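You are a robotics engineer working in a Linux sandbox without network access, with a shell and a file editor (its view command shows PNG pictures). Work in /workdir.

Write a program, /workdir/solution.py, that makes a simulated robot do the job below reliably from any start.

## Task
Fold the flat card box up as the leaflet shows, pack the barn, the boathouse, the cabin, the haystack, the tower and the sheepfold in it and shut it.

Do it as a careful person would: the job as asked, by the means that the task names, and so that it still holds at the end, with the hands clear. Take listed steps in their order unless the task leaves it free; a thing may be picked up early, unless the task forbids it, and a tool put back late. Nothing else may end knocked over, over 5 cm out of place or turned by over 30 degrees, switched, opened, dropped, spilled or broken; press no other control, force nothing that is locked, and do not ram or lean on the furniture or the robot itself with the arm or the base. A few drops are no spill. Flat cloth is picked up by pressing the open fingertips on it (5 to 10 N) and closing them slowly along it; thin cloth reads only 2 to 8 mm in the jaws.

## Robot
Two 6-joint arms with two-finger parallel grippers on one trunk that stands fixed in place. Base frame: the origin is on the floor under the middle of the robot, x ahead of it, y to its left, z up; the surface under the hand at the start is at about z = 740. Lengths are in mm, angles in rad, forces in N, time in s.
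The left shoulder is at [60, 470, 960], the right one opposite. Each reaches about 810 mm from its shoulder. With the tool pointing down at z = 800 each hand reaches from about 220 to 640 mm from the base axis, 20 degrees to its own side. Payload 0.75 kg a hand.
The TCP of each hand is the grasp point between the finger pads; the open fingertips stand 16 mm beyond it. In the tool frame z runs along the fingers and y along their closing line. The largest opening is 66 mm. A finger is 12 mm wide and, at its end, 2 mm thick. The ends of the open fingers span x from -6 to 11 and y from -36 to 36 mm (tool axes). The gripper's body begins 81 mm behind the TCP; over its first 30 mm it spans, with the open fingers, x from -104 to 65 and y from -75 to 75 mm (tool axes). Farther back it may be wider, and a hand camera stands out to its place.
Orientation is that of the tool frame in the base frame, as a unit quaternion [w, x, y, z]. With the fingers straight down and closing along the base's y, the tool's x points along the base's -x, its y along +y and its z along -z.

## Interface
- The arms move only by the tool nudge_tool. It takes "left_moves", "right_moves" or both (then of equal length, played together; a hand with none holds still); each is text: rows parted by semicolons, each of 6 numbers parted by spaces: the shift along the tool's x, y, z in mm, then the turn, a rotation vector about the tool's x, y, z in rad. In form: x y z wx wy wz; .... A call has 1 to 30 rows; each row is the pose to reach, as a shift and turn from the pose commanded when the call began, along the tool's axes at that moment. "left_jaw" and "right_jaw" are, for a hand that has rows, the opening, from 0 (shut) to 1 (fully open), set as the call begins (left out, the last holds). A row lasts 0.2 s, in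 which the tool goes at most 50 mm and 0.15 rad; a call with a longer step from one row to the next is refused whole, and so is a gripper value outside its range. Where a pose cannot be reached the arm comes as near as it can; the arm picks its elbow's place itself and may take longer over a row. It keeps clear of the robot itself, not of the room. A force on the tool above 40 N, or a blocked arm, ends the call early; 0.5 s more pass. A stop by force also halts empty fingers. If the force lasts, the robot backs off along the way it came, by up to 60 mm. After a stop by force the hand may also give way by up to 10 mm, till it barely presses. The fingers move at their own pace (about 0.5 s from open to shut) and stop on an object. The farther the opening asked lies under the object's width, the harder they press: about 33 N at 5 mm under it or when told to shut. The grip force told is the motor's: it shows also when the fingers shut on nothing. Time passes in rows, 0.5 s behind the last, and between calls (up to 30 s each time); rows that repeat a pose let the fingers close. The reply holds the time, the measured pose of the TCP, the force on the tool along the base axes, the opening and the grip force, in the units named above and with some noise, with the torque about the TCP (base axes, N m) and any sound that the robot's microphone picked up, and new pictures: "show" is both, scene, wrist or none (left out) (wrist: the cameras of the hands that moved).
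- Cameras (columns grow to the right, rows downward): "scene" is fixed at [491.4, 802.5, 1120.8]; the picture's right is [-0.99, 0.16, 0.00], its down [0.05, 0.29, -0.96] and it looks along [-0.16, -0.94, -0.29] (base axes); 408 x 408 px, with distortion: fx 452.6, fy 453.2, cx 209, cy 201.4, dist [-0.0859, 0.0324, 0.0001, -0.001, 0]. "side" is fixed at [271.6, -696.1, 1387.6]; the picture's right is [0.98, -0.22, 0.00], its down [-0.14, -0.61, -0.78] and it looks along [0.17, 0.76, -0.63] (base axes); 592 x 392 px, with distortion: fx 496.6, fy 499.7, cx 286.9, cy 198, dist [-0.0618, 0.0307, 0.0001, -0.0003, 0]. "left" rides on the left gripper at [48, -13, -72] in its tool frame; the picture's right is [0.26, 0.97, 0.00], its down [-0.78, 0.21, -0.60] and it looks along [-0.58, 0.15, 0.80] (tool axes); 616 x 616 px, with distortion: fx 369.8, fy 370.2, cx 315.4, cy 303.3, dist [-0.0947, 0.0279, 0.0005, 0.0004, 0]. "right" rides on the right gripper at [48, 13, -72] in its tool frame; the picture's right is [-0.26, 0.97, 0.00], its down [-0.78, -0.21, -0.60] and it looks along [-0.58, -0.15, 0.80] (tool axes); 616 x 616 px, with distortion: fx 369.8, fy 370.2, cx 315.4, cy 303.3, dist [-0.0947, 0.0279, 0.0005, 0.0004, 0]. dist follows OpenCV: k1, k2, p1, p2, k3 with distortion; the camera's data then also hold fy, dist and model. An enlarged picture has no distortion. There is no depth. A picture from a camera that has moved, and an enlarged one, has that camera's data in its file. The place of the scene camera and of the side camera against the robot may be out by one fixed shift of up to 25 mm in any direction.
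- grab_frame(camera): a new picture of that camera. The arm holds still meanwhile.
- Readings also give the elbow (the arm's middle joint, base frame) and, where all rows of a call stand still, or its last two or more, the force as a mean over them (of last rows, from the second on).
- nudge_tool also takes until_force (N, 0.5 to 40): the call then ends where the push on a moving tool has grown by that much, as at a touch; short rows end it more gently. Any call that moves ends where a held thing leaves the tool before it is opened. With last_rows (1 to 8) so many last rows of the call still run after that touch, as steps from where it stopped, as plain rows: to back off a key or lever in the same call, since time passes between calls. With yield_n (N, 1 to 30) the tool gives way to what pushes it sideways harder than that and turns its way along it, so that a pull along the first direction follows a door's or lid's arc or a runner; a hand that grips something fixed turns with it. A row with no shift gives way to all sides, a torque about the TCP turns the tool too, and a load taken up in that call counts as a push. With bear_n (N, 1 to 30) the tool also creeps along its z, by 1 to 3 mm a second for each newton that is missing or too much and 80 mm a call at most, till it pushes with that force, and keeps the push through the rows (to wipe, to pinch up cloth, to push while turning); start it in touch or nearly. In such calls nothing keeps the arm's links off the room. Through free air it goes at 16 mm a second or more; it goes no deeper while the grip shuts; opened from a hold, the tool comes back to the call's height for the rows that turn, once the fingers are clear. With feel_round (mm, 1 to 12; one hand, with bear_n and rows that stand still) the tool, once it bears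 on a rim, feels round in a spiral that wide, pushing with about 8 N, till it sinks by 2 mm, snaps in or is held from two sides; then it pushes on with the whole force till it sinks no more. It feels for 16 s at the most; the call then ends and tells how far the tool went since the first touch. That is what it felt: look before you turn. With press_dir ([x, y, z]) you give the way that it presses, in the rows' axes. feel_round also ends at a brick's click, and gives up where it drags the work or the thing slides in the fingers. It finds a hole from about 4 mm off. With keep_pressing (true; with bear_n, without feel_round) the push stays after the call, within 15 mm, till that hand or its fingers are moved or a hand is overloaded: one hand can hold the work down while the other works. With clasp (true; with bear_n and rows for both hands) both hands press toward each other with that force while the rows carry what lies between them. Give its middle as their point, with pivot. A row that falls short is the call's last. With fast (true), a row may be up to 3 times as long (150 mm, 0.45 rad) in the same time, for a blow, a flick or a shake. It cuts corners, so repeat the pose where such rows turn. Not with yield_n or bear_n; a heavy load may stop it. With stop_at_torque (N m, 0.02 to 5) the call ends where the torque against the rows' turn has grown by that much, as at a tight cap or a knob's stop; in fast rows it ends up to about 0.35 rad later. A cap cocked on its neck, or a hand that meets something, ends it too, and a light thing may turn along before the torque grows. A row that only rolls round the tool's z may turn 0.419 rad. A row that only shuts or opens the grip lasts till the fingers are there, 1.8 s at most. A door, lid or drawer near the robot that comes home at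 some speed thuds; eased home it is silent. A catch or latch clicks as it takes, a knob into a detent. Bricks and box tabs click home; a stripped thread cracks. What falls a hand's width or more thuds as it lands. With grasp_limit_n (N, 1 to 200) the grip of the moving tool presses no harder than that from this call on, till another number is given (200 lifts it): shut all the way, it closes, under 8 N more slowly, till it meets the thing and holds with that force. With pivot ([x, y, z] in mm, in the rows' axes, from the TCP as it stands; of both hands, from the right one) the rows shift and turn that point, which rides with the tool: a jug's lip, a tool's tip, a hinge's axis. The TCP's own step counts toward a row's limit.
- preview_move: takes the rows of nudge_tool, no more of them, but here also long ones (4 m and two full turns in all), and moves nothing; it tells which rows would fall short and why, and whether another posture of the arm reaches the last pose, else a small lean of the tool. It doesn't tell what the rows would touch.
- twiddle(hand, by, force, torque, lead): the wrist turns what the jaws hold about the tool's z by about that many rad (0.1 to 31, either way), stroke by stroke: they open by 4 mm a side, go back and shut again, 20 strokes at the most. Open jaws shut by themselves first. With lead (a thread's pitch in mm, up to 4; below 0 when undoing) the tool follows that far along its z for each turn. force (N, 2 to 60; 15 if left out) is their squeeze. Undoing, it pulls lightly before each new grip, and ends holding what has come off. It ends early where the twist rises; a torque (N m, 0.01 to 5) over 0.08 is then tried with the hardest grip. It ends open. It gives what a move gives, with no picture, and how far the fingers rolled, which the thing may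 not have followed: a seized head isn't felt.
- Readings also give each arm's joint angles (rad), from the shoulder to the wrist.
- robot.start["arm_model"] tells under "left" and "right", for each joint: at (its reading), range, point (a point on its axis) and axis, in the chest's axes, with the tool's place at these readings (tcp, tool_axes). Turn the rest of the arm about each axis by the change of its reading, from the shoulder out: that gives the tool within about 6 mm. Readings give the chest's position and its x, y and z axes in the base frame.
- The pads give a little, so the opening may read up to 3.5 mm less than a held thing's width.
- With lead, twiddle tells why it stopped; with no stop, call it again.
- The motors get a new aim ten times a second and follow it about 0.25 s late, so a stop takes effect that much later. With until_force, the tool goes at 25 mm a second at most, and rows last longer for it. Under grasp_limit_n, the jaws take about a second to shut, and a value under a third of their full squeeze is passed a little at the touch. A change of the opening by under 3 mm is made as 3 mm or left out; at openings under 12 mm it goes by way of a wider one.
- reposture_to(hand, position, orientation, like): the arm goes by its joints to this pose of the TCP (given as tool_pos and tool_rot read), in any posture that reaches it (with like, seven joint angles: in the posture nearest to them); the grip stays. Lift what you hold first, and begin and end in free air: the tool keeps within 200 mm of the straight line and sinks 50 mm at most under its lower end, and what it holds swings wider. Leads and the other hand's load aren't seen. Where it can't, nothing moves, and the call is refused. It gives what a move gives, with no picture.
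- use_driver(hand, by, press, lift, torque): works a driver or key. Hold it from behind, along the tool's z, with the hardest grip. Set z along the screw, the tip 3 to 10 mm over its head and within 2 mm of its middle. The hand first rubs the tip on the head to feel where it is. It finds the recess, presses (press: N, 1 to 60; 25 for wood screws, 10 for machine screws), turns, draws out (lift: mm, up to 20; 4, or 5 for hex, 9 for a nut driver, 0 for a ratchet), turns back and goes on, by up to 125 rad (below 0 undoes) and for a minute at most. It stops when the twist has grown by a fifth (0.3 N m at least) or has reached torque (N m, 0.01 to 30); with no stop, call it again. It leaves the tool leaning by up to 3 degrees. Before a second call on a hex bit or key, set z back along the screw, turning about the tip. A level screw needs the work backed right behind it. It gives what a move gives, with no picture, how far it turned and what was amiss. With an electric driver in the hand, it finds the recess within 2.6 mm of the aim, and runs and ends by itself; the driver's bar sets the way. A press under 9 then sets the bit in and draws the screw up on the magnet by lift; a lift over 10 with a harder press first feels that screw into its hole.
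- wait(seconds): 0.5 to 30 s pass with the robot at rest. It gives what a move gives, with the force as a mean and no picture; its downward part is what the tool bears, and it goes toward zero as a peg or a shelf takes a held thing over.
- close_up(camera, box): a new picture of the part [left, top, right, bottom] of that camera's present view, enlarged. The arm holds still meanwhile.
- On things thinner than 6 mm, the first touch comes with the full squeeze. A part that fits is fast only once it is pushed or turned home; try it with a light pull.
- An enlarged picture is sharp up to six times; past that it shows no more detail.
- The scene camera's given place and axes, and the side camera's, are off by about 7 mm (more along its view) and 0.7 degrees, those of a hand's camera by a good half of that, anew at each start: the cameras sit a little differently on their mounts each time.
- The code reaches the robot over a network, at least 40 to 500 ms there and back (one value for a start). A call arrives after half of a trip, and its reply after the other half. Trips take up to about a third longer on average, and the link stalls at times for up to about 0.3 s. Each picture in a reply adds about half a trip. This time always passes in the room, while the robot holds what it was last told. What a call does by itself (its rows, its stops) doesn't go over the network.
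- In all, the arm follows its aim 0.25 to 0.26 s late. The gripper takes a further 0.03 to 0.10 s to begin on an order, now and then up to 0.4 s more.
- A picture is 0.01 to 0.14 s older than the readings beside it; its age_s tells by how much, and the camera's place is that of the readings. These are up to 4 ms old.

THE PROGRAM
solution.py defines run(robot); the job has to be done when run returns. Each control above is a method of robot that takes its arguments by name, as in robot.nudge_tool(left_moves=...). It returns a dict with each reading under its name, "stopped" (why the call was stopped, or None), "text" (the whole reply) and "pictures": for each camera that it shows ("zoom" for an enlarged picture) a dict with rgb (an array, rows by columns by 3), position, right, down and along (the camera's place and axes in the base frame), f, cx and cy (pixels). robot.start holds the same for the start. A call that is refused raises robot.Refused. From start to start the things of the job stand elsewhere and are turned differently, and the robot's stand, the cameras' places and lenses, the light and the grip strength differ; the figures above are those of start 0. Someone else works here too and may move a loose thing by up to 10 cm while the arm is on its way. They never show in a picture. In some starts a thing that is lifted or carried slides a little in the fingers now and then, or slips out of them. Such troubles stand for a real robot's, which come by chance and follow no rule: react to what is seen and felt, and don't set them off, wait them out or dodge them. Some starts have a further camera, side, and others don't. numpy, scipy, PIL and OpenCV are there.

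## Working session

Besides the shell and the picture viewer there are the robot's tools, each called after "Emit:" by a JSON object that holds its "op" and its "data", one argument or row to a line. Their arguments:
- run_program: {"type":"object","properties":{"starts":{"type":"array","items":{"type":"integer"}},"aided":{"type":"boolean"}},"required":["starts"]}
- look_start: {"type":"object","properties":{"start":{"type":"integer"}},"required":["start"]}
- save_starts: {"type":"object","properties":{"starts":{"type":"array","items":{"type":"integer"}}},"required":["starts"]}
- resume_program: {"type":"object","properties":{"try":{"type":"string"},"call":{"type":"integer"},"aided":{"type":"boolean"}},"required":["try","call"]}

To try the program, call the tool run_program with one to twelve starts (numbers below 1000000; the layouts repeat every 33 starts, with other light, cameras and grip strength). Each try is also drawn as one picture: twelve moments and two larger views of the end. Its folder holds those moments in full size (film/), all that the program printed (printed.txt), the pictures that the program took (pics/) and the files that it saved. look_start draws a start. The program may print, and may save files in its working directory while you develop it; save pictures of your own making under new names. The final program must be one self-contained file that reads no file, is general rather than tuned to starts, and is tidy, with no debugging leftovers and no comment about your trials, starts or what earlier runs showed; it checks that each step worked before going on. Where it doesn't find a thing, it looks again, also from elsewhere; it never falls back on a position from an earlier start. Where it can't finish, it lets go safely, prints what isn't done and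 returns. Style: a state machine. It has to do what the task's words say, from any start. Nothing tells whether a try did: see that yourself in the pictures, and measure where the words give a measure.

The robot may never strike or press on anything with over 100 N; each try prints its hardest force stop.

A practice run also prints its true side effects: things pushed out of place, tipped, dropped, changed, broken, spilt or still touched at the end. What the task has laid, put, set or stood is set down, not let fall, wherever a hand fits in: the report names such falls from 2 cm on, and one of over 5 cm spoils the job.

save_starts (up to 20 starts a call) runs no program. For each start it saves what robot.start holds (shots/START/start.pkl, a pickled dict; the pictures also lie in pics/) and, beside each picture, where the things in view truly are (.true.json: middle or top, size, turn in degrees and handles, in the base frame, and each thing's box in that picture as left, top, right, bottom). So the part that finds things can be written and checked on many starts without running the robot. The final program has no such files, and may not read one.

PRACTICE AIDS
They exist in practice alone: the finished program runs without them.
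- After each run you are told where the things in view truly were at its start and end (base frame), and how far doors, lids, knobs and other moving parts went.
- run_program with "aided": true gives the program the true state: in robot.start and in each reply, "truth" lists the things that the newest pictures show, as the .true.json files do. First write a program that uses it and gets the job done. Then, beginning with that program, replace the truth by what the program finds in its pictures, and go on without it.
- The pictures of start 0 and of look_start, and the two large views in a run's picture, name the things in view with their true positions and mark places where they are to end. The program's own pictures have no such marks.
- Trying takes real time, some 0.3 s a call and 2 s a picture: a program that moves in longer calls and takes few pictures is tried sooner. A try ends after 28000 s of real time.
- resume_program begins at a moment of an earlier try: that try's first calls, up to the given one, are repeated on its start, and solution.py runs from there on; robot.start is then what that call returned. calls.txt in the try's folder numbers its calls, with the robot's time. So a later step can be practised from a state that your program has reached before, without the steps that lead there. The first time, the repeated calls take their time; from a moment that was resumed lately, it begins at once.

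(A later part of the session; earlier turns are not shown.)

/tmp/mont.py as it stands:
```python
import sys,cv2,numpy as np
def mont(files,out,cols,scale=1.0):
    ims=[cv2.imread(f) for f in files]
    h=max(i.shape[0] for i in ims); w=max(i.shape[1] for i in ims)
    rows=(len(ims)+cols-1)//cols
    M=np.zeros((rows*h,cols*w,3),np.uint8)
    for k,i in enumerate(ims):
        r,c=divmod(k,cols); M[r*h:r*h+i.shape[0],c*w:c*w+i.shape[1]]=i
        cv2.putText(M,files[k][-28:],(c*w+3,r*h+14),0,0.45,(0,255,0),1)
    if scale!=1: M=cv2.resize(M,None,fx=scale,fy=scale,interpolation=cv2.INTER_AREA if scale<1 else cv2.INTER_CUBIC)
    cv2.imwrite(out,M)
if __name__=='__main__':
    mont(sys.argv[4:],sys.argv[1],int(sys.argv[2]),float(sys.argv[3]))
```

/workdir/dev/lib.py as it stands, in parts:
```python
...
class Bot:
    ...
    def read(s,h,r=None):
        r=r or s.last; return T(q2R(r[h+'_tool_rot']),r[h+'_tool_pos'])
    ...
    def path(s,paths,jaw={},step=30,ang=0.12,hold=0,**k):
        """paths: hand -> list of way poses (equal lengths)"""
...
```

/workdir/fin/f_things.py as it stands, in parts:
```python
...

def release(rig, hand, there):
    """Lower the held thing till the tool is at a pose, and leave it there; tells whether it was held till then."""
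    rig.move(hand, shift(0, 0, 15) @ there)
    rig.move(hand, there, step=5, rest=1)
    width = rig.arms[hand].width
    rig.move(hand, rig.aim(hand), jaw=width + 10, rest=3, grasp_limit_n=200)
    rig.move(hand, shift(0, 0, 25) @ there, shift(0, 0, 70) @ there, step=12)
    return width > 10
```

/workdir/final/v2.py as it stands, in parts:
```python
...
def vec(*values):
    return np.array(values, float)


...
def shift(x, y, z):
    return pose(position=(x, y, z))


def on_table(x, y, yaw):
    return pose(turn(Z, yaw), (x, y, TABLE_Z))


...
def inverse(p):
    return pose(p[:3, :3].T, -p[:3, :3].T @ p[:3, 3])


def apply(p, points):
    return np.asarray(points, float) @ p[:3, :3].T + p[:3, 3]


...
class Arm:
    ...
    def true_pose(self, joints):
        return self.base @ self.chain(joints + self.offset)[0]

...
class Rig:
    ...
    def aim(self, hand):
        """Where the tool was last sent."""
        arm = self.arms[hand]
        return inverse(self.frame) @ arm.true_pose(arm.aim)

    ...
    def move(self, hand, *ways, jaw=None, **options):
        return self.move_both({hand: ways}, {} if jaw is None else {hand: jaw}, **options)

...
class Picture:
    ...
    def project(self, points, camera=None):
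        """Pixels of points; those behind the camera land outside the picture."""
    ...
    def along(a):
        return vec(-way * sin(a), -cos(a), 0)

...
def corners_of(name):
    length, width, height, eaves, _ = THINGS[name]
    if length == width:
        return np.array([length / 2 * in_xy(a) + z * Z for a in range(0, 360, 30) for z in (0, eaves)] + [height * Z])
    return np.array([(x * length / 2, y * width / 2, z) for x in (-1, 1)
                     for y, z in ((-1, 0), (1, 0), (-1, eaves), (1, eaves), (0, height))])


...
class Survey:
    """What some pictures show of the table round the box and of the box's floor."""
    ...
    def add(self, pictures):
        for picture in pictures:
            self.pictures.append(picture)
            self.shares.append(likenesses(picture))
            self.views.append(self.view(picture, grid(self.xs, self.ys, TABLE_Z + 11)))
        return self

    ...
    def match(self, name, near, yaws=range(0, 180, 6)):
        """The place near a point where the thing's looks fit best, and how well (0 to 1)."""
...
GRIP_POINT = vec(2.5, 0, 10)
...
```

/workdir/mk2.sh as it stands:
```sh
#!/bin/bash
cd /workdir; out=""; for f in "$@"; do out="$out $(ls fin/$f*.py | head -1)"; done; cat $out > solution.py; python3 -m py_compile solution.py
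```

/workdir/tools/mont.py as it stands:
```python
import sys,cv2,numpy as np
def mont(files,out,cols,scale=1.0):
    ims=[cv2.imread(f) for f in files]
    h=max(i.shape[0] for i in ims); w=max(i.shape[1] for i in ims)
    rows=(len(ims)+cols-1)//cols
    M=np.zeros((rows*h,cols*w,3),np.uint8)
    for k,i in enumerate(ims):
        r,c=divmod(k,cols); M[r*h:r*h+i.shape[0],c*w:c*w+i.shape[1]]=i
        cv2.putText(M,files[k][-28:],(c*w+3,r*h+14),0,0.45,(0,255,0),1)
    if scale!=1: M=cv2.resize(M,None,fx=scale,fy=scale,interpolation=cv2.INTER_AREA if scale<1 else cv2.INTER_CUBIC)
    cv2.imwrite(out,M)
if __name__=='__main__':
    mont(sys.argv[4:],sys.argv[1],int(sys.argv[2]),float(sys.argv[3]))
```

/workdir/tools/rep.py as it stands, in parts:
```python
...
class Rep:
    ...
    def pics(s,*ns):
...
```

```bash
cd /workdir && grep -v 'nudge_tool$' runs/078_start163/calls.txt | head; sed -n '370,520p' runs/078_start163/calls.txt | awk '{printf "%s:%s ", $1,$2}'; echo; ls runs/078_start163/pics | grep png | awk -F_ '$1>=360 && $1<=520' | tr '\n' ' '; ls runs/078_start163/film
```

```text
40 97.4 s wait
49 122.0 s wait
75 179.6 s wait
86 206.4 s wait
111 270.3 s wait
127 313.4 s wait
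148 361.1 s wait
187 453.0 s wait
197 482.7 s wait
210 514.9 s wait
370:866.9 371:869.5 372:870.3 373:873.6 374:876.1 375:881.6 376:882.5 377:884.3 378:885.8 379:887.4 380:889.4 381:890.2 382:891.7 383:892.7 384:893.7 385:895.5 386:896.3 387:898.7 388:899.5 389:903.1 390:904.9 391:905.8 392:908.8 393:911.2 394:916.9 395:918.0 396:919.4 397:921.0 398:922.4 399:924.6 400:925.6 401:927.2 402:928.1 403:929.0 404:931.1 405:931.9 406:934.0 407:934.8 408:937.2 409:939.0 410:939.9 411:942.8 412:943.6 413:944.9 414:946.9 415:948.6 416:949.4 417:950.1 418:952.9 419:953.7 420:956.5 421:957.3 422:959.6 423:960.4 424:964.0 425:964.8 426:968.4 427:969.2 428:982.7 429:983.5 430:986.0 431:987.0 432:989.5 433:990.3 434:1005.9 435:1006.8 436:1010.0 437:1011.8 438:1012.6 439:1015.8 440:1022.4 441:1029.8 442:1030.6 443:1031.6 444:1034.4 445:1035.3 446:1038.0 447:1038.8 448:1041.5 449:1042.4 450:1046.0 451:1046.8 452:1050.8 453:1051.6 454:1065.4 455:1066.2 456:1069.0 457:1070.2 458:1073.0 459:1073.9 460:1090.8 461:1091.7 462:1094.9 463:1096.7 464:1097.5 465:1100.6 466:1107.2 467:1114.2 468:1115.0 469:1115.8 470:1118.7 471:1119.5 472:1122.2 473:1123.0 474:1125.3 475:1126.2 476:1129.9 477:1130.9 478:1134.5 479:1135.3 480:1149.1 481:1149.9 482:1152.4 483:1153.2 484:1156.5 485:1157.3 486:1174.4 487:1175.5 488:1178.7 489:1180.5 490:1181.3 491:1184.5 492:1186.3 493:1193.7 494:1194.5 495:1195.5 496:1198.4 497:1199.3 498:1202.2 499:1203.0 500:1205.6 501:1206.4 502:1210.0 503:1210.8 504:1214.7 505:1215.5 506:1229.5 507:1230.3 508:1232.9 509:1234.1 510:1236.7 511:1237.5 512:1255.1 513:1256.0 514:1261.0 515:1263.5 516:1265.6 517:1267.3 518:1269.5 519:1274.9 520:1278.4 
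361_left.png 361_right.png 366_left.png 371_left.png 371_right.png 381_left.png 381_right.png 386_right.png 390_left.png 390_right.png 402_left.png 402_right.png 404_left.png 404_right.png 406_left.png 406_right.png 408_left.png 408_right.png 410_left.png 410_right.png 412_left.png 412_right.png 415_left.png 415_right.png 417_left.png 417_right.png 422_left.png 426_left.png 426_right.png 437_left.png 437_right.png 442_left.png 446_left.png 446_right.png 456_left.png 456_right.png 462_right.png 471_left.png 471_right.png 473_left.png 473_right.png 475_left.png 475_right.png 477_left.png 477_right.png 479_left.png 479_right.png 481_left.png 481_right.png 484_left.png 484_right.png 486_left.png 486_right.png 491_right.png 498_left.png 498_right.png 501_left.png 501_right.png 503_left.png 503_right.png 505_left.png 505_right.png 507_left.png 507_right.png 509_left.png 509_right.png 511_left.png 511_right.png 513_left.png 513_right.png 519_right.png 00_0s.png
01_66s.png
02_106s.png
03_175s.png
04_279s.png
05_392s.png
06_607s.png
07_797s.png
08_983s.png
09_1210s.png
10_1415s.png
11_1718s.png
```

```bash
cd /workdir && cat fin/b_arm.py
```

```text
# ---------------------------------------------------------------------------------------- arms

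JOINTS = [0, 1, 3, 4, 5, 6]
UPPER_ARM, ELBOW_BEND = np.hypot(60, 300), np.arctan2(60, 300)
FOREARM, WRIST_TO_TCP, WRIST_REACH = 300.0, 199.8, 603.0
OPEN = 66.0
JOINT_STIFFNESS = vec(127, 260, 230, 40, 130, 15)      # N m / rad


def fingertip(finger=0, width=0.0):
    """A fingertip in the tool frame; finger is +1 or -1 along y, 0 for the middle."""
    return vec(2.5, finger * width / 2, 16)


def tip_at(rot, point, finger=0, width=0.0):
    return pose(rot, np.asarray(point, float) - rot @ fingertip(finger, width))


def finger_towards(rot, direction):
    return 1 if rot[:, 1] @ direction > 0 else -1


class Arm:
    """Kinematics of one arm, what has been learnt of its errors, and its present aim."""

    def __init__(self, name, start):
        model = start["arm_model"][name]
        self.name = name
        self.sign = np.sign(model["axis"][0][2])
        self.limits = np.array(model["range"])[JOINTS] + [0.03, -0.03]
        self.shoulder = vec(60, -470 * self.sign, 960)
        self.take(start)
        self.given_mount = inverse(self.reading) @ camera_pose(start["pictures"][name])
        self.set_errors(np.zeros(18))
        self.drift = np.zeros(6)        # the way each joint moved last, -1 to 1
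        self.grey = None                # how its camera shows the colour of the table
        self.stand_still()

    def set_errors(self, errors):
        """Offsets of the six joints' readings, a twist of the camera's mount, and one of the arm's base."""
        self.errors = errors
        self.offset = np.radians(errors[:6])
        self.mount = self.given_mount @ twist(errors[6:12])
        self.base = shift(*self.shoulder) @ twist(errors[12:]) @ shift(*-self.shoulder)

    def take(self, reply):
        w, x, y, z = reply[self.name + "_tool_rot"]
        self.reading = pose(Rotation.from_quat([x, y, z, w]).as_matrix(), reply[self.name + "_tool_pos"])
        self.joints = self.solve(self.reading)[0]
        self.width = reply[self.name + "_gripper_width"]

    def stand_still(self):
        self.command, self.aim, self.push = self.reading, self.joints, NO_FORCE

    def true_pose(self, joints):
        return self.base @ self.chain(joints + self.offset)[0]

    def chain(self, q):
        """Tool pose, joint axes and points on them."""
        base = rotation(Z * self.sign * q[0])
        elbow = self.shoulder + UPPER_ARM * (base @ rotation(Y * (q[1] + ELBOW_BEND)))[:, 2]
        fore = base @ rotation(Y * (q[1] + q[2]))
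        wrist = elbow + FOREARM * fore[:, 2]
        rolled = fore @ rotation(Z * self.sign * q[3])
        rot = rolled @ rotation(Y * q[4]) @ rotation(Z * self.sign * q[5])
        axes = np.array([Z * self.sign, base[:, 1], base[:, 1],
                         self.sign * fore[:, 2], rolled[:, 1], self.sign * rot[:, 2]])
        points = np.array([self.shoulder, self.shoulder, elbow, wrist, wrist, wrist])
        return pose(rot, wrist + WRIST_TO_TCP * rot[:, 2]), axes, points

    def solve(self, goal):
        """Joint angles for a tool pose, and the distance from the shoulder to the wrist."""
        v = goal[:3, 3] - WRIST_TO_TCP * goal[:3, 2] - self.shoulder
        span = np.linalg.norm(v)
        bend = np.arccos(np.clip((span ** 2 - UPPER_ARM ** 2 - FOREARM ** 2) / (2 * UPPER_ARM * FOREARM), -1, 1))
        pitch = (np.arctan2(np.hypot(v[0], v[1]), v[2]) - ELBOW_BEND
                 - np.arctan2(FOREARM * np.sin(bend), UPPER_ARM + FOREARM * np.cos(bend)))
        heading = np.arctan2(v[1], v[0])
        w = (rotation(Z * heading) @ rotation(Y * (pitch + bend + ELBOW_BEND))).T @ goal[:3, :3]
        return vec(self.sign * heading, pitch, bend + ELBOW_BEND, self.sign * np.arctan2(w[1, 2], w[0, 2]),
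                   np.arccos(np.clip(w[2, 2], -1, 1)), self.sign * np.arctan2(w[2, 1], -w[2, 0])), span

    def reach(self, goal):
        """Joint readings for a true tool pose, and the room (about mm) left to the arm's limits."""
        q, span = self.solve(inverse(self.base) @ goal)
        q = q - self.offset
        inside = np.minimum(q - self.limits[:, 0], self.limits[:, 1] - q).min()
        return q, min(WRIST_REACH - span, 200 * inside)

    def commands(self, plan, frozen):
        """Poses to command so that the soft, sticky joints follow a plan of (pose, force) rows."""
        solved = [self.reach(goal) for goal, _ in plan]
        if min(room for _, room in solved) < -2:
            raise Trouble(f"the {self.name} arm cannot reach")
        out = []
        for (q, _), (_, push) in zip(solved, plan):
            if not frozen:
                self.drift = np.clip(self.drift + (q - self.aim) / np.radians(0.08), -1, 1)
            self.aim, self.push = q, push
            tcp, axes, points = self.chain(q + self.offset)
            give = np.cross(axes, tcp[:3, 3] - points) @ push / 1000 / JOINT_STIFFNESS
            out.append(self.chain(q + self.lag(tcp, points) + give)[0])
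        return out

    def lag(self, tcp, points):
        """How far friction keeps each joint behind its command; the shoulder's grows with the reach."""
        lever = np.linalg.norm((0.5 * (tcp[:3, 3] + points[3]) - self.shoulder)[:2])
        raising = np.clip(1.25 + (lever - 430) * 0.0058, 1.0, 2.2)
        friction = vec(0.17, (raising + 0.7) / 2, 0.47, 0.28, 0.3, 0.33)
        return np.radians(vec(0, (0.7 - raising) / 2, 0, 0, 0, 0) + friction * self.drift)


def camera_pose(picture):
    u, _, vt = np.linalg.svd(np.column_stack([picture["right"], picture["down"], picture["along"]]))
    return pose(u @ vt, picture["position"])


class Rig:
    """Both arms.  Poses and forces are given in the frame `self.frame`."""

    def __init__(self, robot):
        self.robot = robot
        self.arms = {hand: Arm(hand, robot.start) for hand in HANDS}
        self.frame = np.eye(4)
        self.clicks = 0

    def call(self, name, **arguments):
        try:
            reply = getattr(self.robot, name)(**arguments)
        except self.robot.Refused as refusal:
            raise Trouble(f"{name} was refused: {refusal}") from None
        for arm in self.arms.values():
            arm.take(reply)
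        self.clicks += reply.get("text", "").count("click")
        return reply

    def wait(self, seconds):
        self.call("wait", seconds=seconds)

    def pose(self, hand):
        """Where the tool is."""
        arm = self.arms[hand]
        return inverse(self.frame) @ arm.true_pose(arm.joints)

    def aim(self, hand):
        """Where the tool was last sent."""
        arm = self.arms[hand]
        return inverse(self.frame) @ arm.true_pose(arm.aim)

    def tip(self, hand, finger=0):
        return apply(self.pose(hand), fingertip(finger, self.arms[hand].width))

    def play(self, commands, jaws, **options):
        """Send commanded poses, a row each; if the robot stops, returns the number of rows played and its reason."""
        count = len(next(iter(commands.values())))
        for first in range(0, count, 30):
            arguments = dict(options)
            for hand, poses in commands.items():
                back = inverse(self.arms[hand].command)
                steps = [back @ p for p in poses[first:first + 30]]
                arguments[hand + "_moves"] = ";".join(
                    "%.2f %.2f %.2f %.4f %.4f %.4f" % (*s[:3, 3], *rotvec_of(s[:3, :3])) for s in steps)
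                if hand in jaws and first == 0:
                    arguments[hand + "_jaw"] = float(np.clip(jaws[hand] / OPEN, 0, 1))
            reason = self.call("nudge_tool", **arguments).get("stopped")
            for hand, poses in commands.items():
                self.arms[hand].command = poses[first:first + 30][-1]
            if reason:
                row = re.search(r"row (\d+)", reason)
                return first + (int(row[1]) if row else 30), reason
        return None

    def rows(self, commands):
        """The commands with rows put in wherever a step is longer than the robot allows."""
        last = {hand: self.arms[hand].command for hand in commands}
        out = {hand: [] for hand in commands}
        for row in zip(*commands.values()):
            gaps = np.array([gap(last[hand], p) for hand, p in zip(commands, row)])
            count = max(1, int(np.ceil((gaps / [48, 0.145]).max())))
            for hand, p in zip(commands, row):
                out[hand] += [blend(last[hand], p, (i + 1) / count) for i in range(count)]
                last[hand] = p
        return out

    def follow(self, plans, jaws, frozen, feeling=False, **options):
        """Play plans to their end, and tell whether something left the jaws meanwhile.

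        A hand that is stopped while it presses on purpose goes on with less force; one that feels its way stays there.
        """
        commands = self.rows({hand: self.arms[hand].commands(plan, frozen) for hand, plan in plans.items()})
        stop = self.play(commands, jaws, **options)
        if not stop:
            return False
        played, reason = stop
        remaining = {hand: plan[min(len(plan) * played // len(commands[hand]), len(plan) - 1):]
                     for hand, plan in plans.items()}
        holding = {hand: [(arm.true_pose(arm.aim), arm.push)] * 3
                   for hand, arm in self.arms.items() if hand not in plans and arm.push.any()}
        for arm in self.arms.values():
            arm.stand_still()
        slipped = "held thing" in reason
        hand = "left" if "left hand" in reason else "right"
        felt = feeling and hand in plans
        if not slipped and not felt:
            owner = remaining if hand in plans else holding
            if hand not in owner or np.linalg.norm(owner[hand][0][1]) < 10:
                raise Trouble(f"the {hand} hand met something")
            owner[hand] = [(goal, 0.8 * push) for goal, push in owner[hand]]
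        if holding:
            self.follow(holding, {}, True)
        return not felt and self.follow(remaining, jaws, frozen, feeling, **options) or slipped

    def move_both(self, ways, jaws=None, step=20.0, swing=0.1, rest=0, frozen=False, **options):
        """Move hands together through poses or (pose, force) pairs, `step` mm and `swing` rad a row."""
        plans = {hand: [] for hand in ways}
        now = {hand: (self.frame @ self.aim(hand), self.arms[hand].push) for hand in ways}
        for way in zip(*ways.values()):
            way = [w if isinstance(w, tuple) else (w, NO_FORCE) for w in way]
            then = {hand: (self.frame @ p, self.frame[:3, :3] @ f) for hand, (p, f) in zip(ways, way)}
            sizes = np.array([(*gap(now[h][0], then[h][0]), np.linalg.norm(then[h][1] - now[h][1])) for h in ways])
            count = max(1, int(np.ceil((sizes / [step, swing, 3.0]).max())))
            for hand in ways:
                (p0, f0), (p1, f1) = now[hand], then[hand]
                plans[hand] += [(blend(p0, p1, share), f0 + share * (f1 - f0))
                                for share in np.arange(1, count + 1) / count]
            now = then
        plans = {hand: plan + plan[-1:] * rest for hand, plan in plans.items()}
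        return self.follow(plans, jaws or {}, frozen, **options)

    def move(self, hand, *ways, jaw=None, **options):
        return self.move_both({hand: ways}, {} if jaw is None else {hand: jaw}, **options)

    def rise(self, hand, height):
        """Stop pushing, then go straight up till the fingertips are at least that high."""
        here = self.aim(hand)
        ways = [self.within_reach(hand, shift(0, 0, max(0, height - self.tip(hand)[2])) @ here)]
        if self.arms[hand].push.any():
            ways.insert(0, self.pose(hand))
        self.move(hand, *ways, step=30)

    def within_reach(self, hand, goal):
        """The pose, drawn towards the shoulder and kept off the joints' limits as far as it has to be."""
        arm, goal = self.arms[hand], self.frame @ goal
        for _ in range(60):
            if arm.solve(inverse(arm.base) @ goal)[1] < WRIST_REACH - 6:
                break
            goal = shift(*5 * unit((arm.shoulder - goal[:3, 3]) * [1, 1, 0])) @ goal
        return inverse(self.frame) @ arm.true_pose(np.clip(arm.reach(goal)[0], *arm.limits.T))

    def route(self, hand, start, goal, count=6):
        """Poses on a way that goes joint by joint, no lower than its lower end."""
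        arm = self.arms[hand]
        first, last = (arm.reach(self.frame @ p)[0] for p in (start, goal))
        poses = [inverse(self.frame) @ arm.true_pose(first + (last - first) * i / count) for i in range(1, count)]
        raised = [shift(0, 0, max(0, min(start[2, 3], goal[2, 3]) - p[2, 3])) @ p for p in poses]
        return [r if arm.reach(self.frame @ r)[1] > 5 else p for r, p in zip(raised, poses)] + [goal]

    def travel(self, goals, jaws=None):
        """Through free air, to the goals or to poses near them in reach."""
        ways = {hand: self.route(hand, self.aim(hand), self.within_reach(hand, goal)) for hand, goal in goals.items()}
        self.move_both(ways, jaws, step=44, swing=0.14)

    def viewpoint(self, hand, rot, target, distance):
        """The tool pose from which the camera sees the target clear of the fingers."""
        mount = self.arms[hand].mount
        seen = mount[:3, 3] + distance * unit(mount[:3, 2] - 0.4 * mount[:3, 1])
        return pose(rot, np.asarray(target, float) - rot @ seen)

    def snapshots(self, hands):
        reply = self.call("nudge_tool", show="wrist", **{hand + "_moves": "0 0 0 0 0 0" for hand in hands})
        return [Picture(reply["pictures"][hand], self.arms[hand]) for hand in hands]

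    def photograph(self, views):
        """Take the hands to their views, each (orientation, target, distance), for a picture each."""
        self.travel({hand: self.viewpoint(hand, *view) for hand, view in views.items()}, dict.fromkeys(views, OPEN))
        return self.snapshots(views)
```

Emit:
{"op": "save_starts", "data": {
  "starts": [163,154,136]
}}

```text
shots/163: start.pkl, pics/000_scene.true.json, pics/000_right.true.json, pics/000_left.true.json, pics/000_side.true.json
shots/154: start.pkl, pics/000_scene.true.json, pics/000_right.true.json, pics/000_left.true.json, pics/000_side.true.json
shots/136: start.pkl, pics/000_scene.true.json, pics/000_right.true.json, pics/000_left.true.json, pics/000_side.true.json
```

```bash
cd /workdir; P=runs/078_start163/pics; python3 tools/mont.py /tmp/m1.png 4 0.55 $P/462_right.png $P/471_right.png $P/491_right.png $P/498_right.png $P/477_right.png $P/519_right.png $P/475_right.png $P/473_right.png
```

```text
(no output)
```

View /tmp/m1.png

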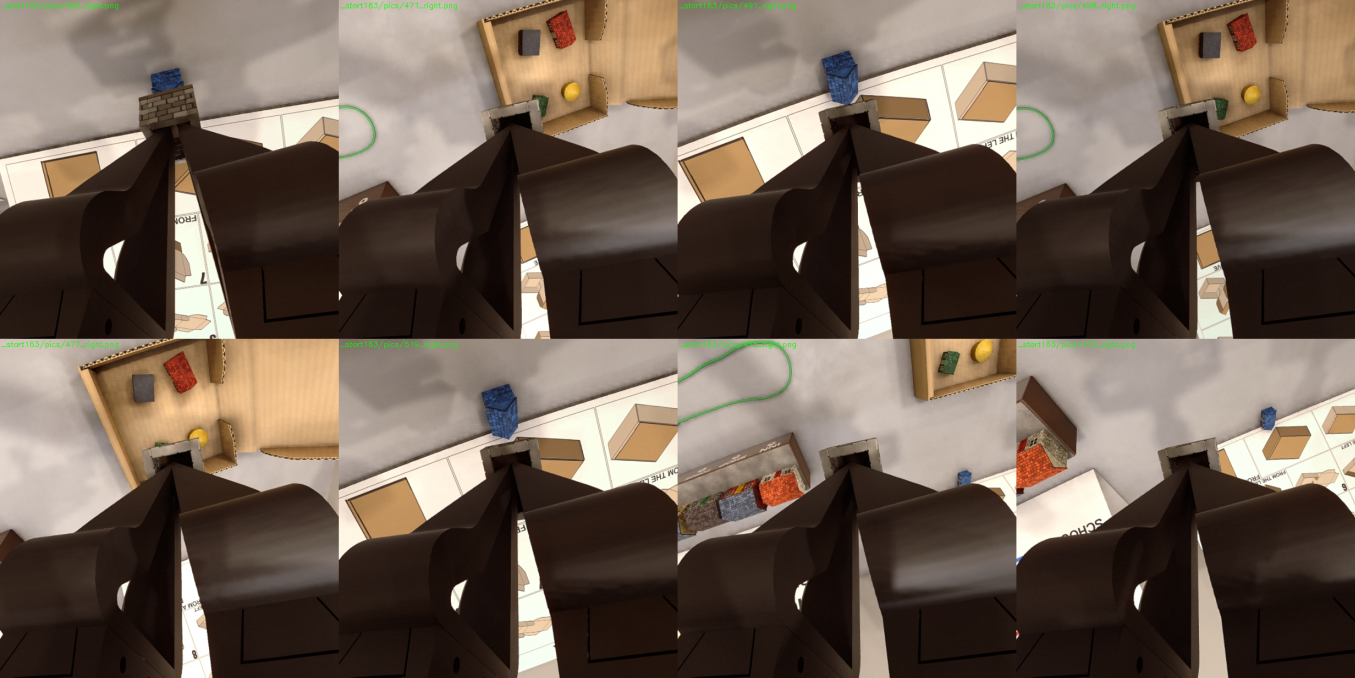

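```bash
cd /workdir && P=runs/078_start163/pics; python3 tools/mont.py /tmp/m1.png 4 0.55 $P/386_right.png $P/390_right.png $P/402_right.png $P/406_right.png $P/408_right.png $P/417_right.png $P/426_right.png $P/446_right.png
```

```text
(no output)
```

View /tmp/m1.png

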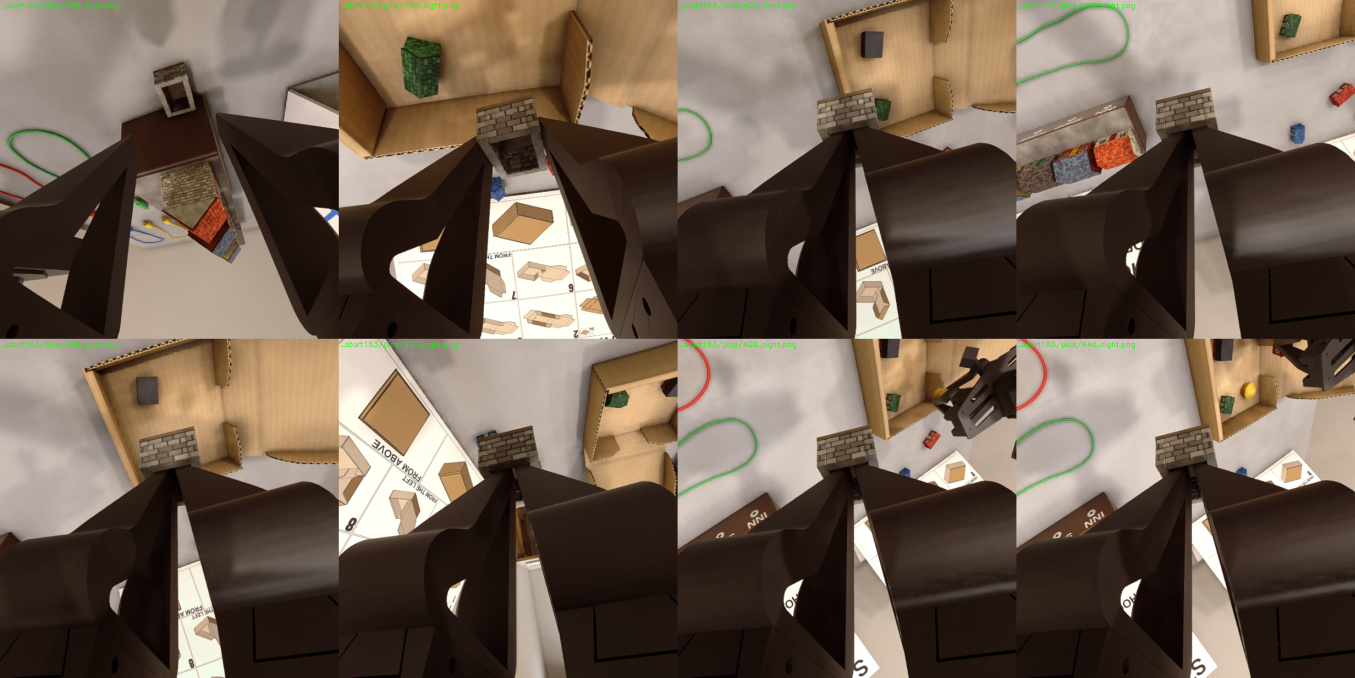

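```bash
cd /workdir && cat > /tmp/a1.py <<'E'
import sys; sys.path.insert(0,'tools')
from rep import *
R=Rep('078_start163')
p=R.pics(386)[0]; T=p.arm.true_pose(p.joints); print(np.round(T,2))
gp=T@shift(0,0,80); print('grasp', np.round(apply(gp,GRIP_POINT),1), 'tilt', np.degrees(np.arccos(-T[2,2])))
box=R.box(381,(345,-60,0)); print(box.place)
seen,q=Survey(box).add([p]).match('sheepfold',vec(479,-334,86),86+vec(0,-4,4,-8,8)); print(seen,q)
rel=inverse(gp)@on_table(479,-334,86)
p2=[x for x in R.pics(390) if x.arm.name=='right'][0]; T2=p2.arm.true_pose(p2.joints); print(np.round(T2,2))
out=[]
for pp,TT,c in ((p,None,on_table(479,-334,86)),(p2,T2,T2@rel)):
    im=pp.data['rgb'][...,::-1].copy(); im=cv2.resize(im,None,fx=2,fy=2)
    for u in pp.project(apply(c,corners_of('sheepfold'))): cv2.circle(im,(int(2*u[0]),int(2*u[1])),3,(0,255,0),-1)
    out.append(im[150:750,320:920])
cv2.imwrite('/tmp/m1.png',np.hstack(out))
print(np.round(T2@rel,2))
E
python3 /tmp/a1.py
```

```text
[7, 7]
[[   0.1     0.99   -0.04  481.23]
 [   0.91   -0.11   -0.4  -300.21]
 [  -0.4     0.     -0.92  833.99]
 [   0.      0.      0.      1.  ]]
grasp [ 477.6 -333.7  750.5] tilt 23.553447527112894
[341.52 -54.73  -0.83]
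[ 478. -334.   86.] 0.5127694606781006
[[ -0.9   -0.16   0.41 385.67]
 [ -0.15   0.99   0.06 -25.56]
 [ -0.41  -0.    -0.91 831.58]
 [  0.     0.     0.     1.  ]]
[[ -0.98   0.2   -0.02 387.58]
 [ -0.2   -0.98   0.   -23.85]
 [ -0.01   0.     1.   810.96]
 [  0.     0.     0.     1.  ]]
```

View /tmp/m1.png

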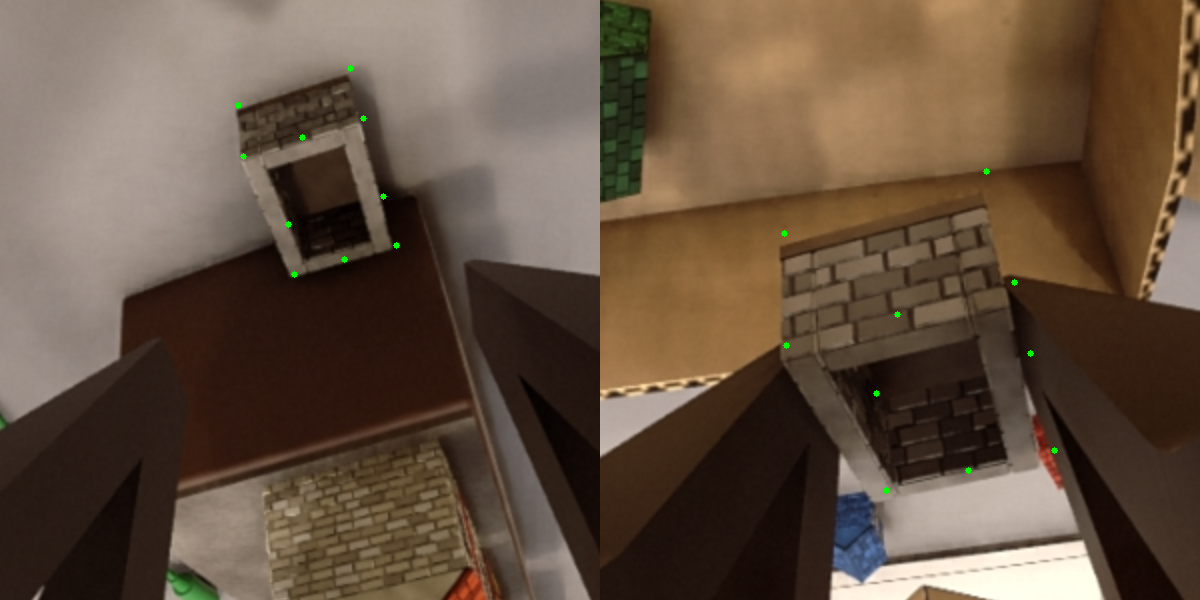

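```bash
cd /workdir && cp -r fin fin_bak12 && python3 - <<'E'
import re
p='fin/f_things.py'; s=open(p).read()
i=s.index('def release(rig, hand, there):')
s=s[:i]+'''def release(rig, hand, there):
    """Lower the held thing till the tool is at a pose, and leave it there; tells whether it was held till then.

    Jaws that have lost it open above it: inside a hollow they would take it along.
    """
    arm, above = rig.arms[hand], shift(0, 0, 25) @ there
    rig.move(hand, above, rest=1)
    if arm.width > 10:
        rig.move(hand, there, step=5, rest=2)
    held = arm.width > 10
    if not held:
        rig.move(hand, above, step=12)
    rig.move(hand, rig.aim(hand), jaw=arm.width + 10, rest=3, grasp_limit_n=200)
    rig.move(hand, above, shift(0, 0, 70) @ there, step=12)
    return held
'''
open(p,'w').write(s)
E
P=runs/078_start136/pics; ls $P | grep png | tail -12 | tr '\n' ' '; F=$(ls $P/*_right.png | tail -3); python3 tools/mont.py /tmp/m1.png 3 0.7 $F
```

```text
437_left.png 441_left.png 441_right.png 451_left.png 451_right.png 456_right.png 460_left.png 460_right.png 471_left.png 471_right.png 494_left.png 494_right.png 
```

View /tmp/m1.png

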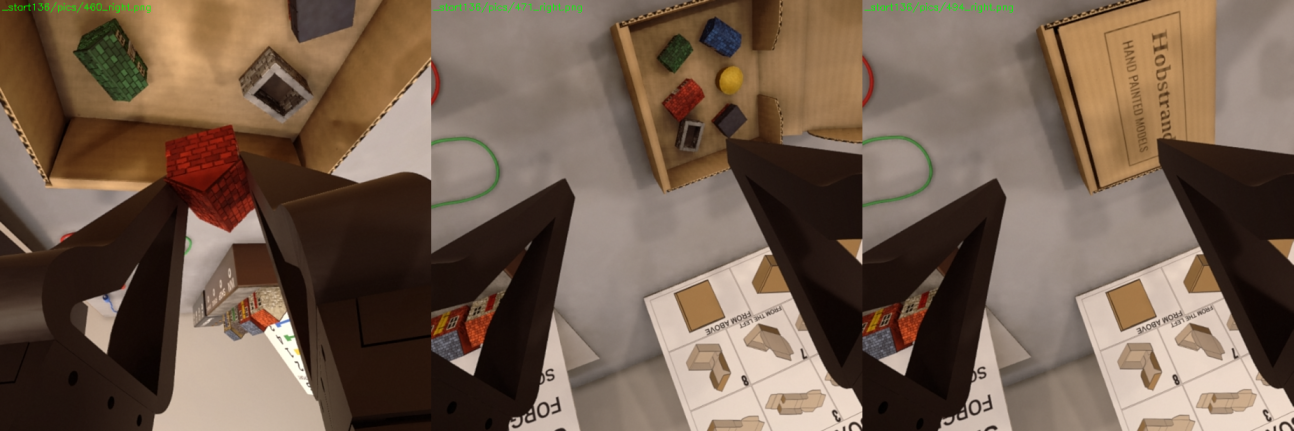

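```bash
cd /workdir && ./mk2.sh a_ b_ c_ d_ e_ f_ h_ && python3 tools/lint.py && timeout 500 python3 tools/dry3.py 073_start79 0.9 | tail -3 && cp solution.py final/v3.py
```

```text
unused local raise_front_wall box
unused def run
undefined set()
2082 lines; >120: 0  >130: []
The box is folded, packed and shut.
pick place pick place pick place pick place pick place pick place pick shut make_room shut shut 145
{'cabin': array([-45.,  31.]), 'sheepfold': array([ 45., -23.]), 'barn': array([47., 30.]), 'haystack': array([-43., -22.]), 'boathouse': array([-0., 30.]), 'tower': array([ -2., -22.])}
```

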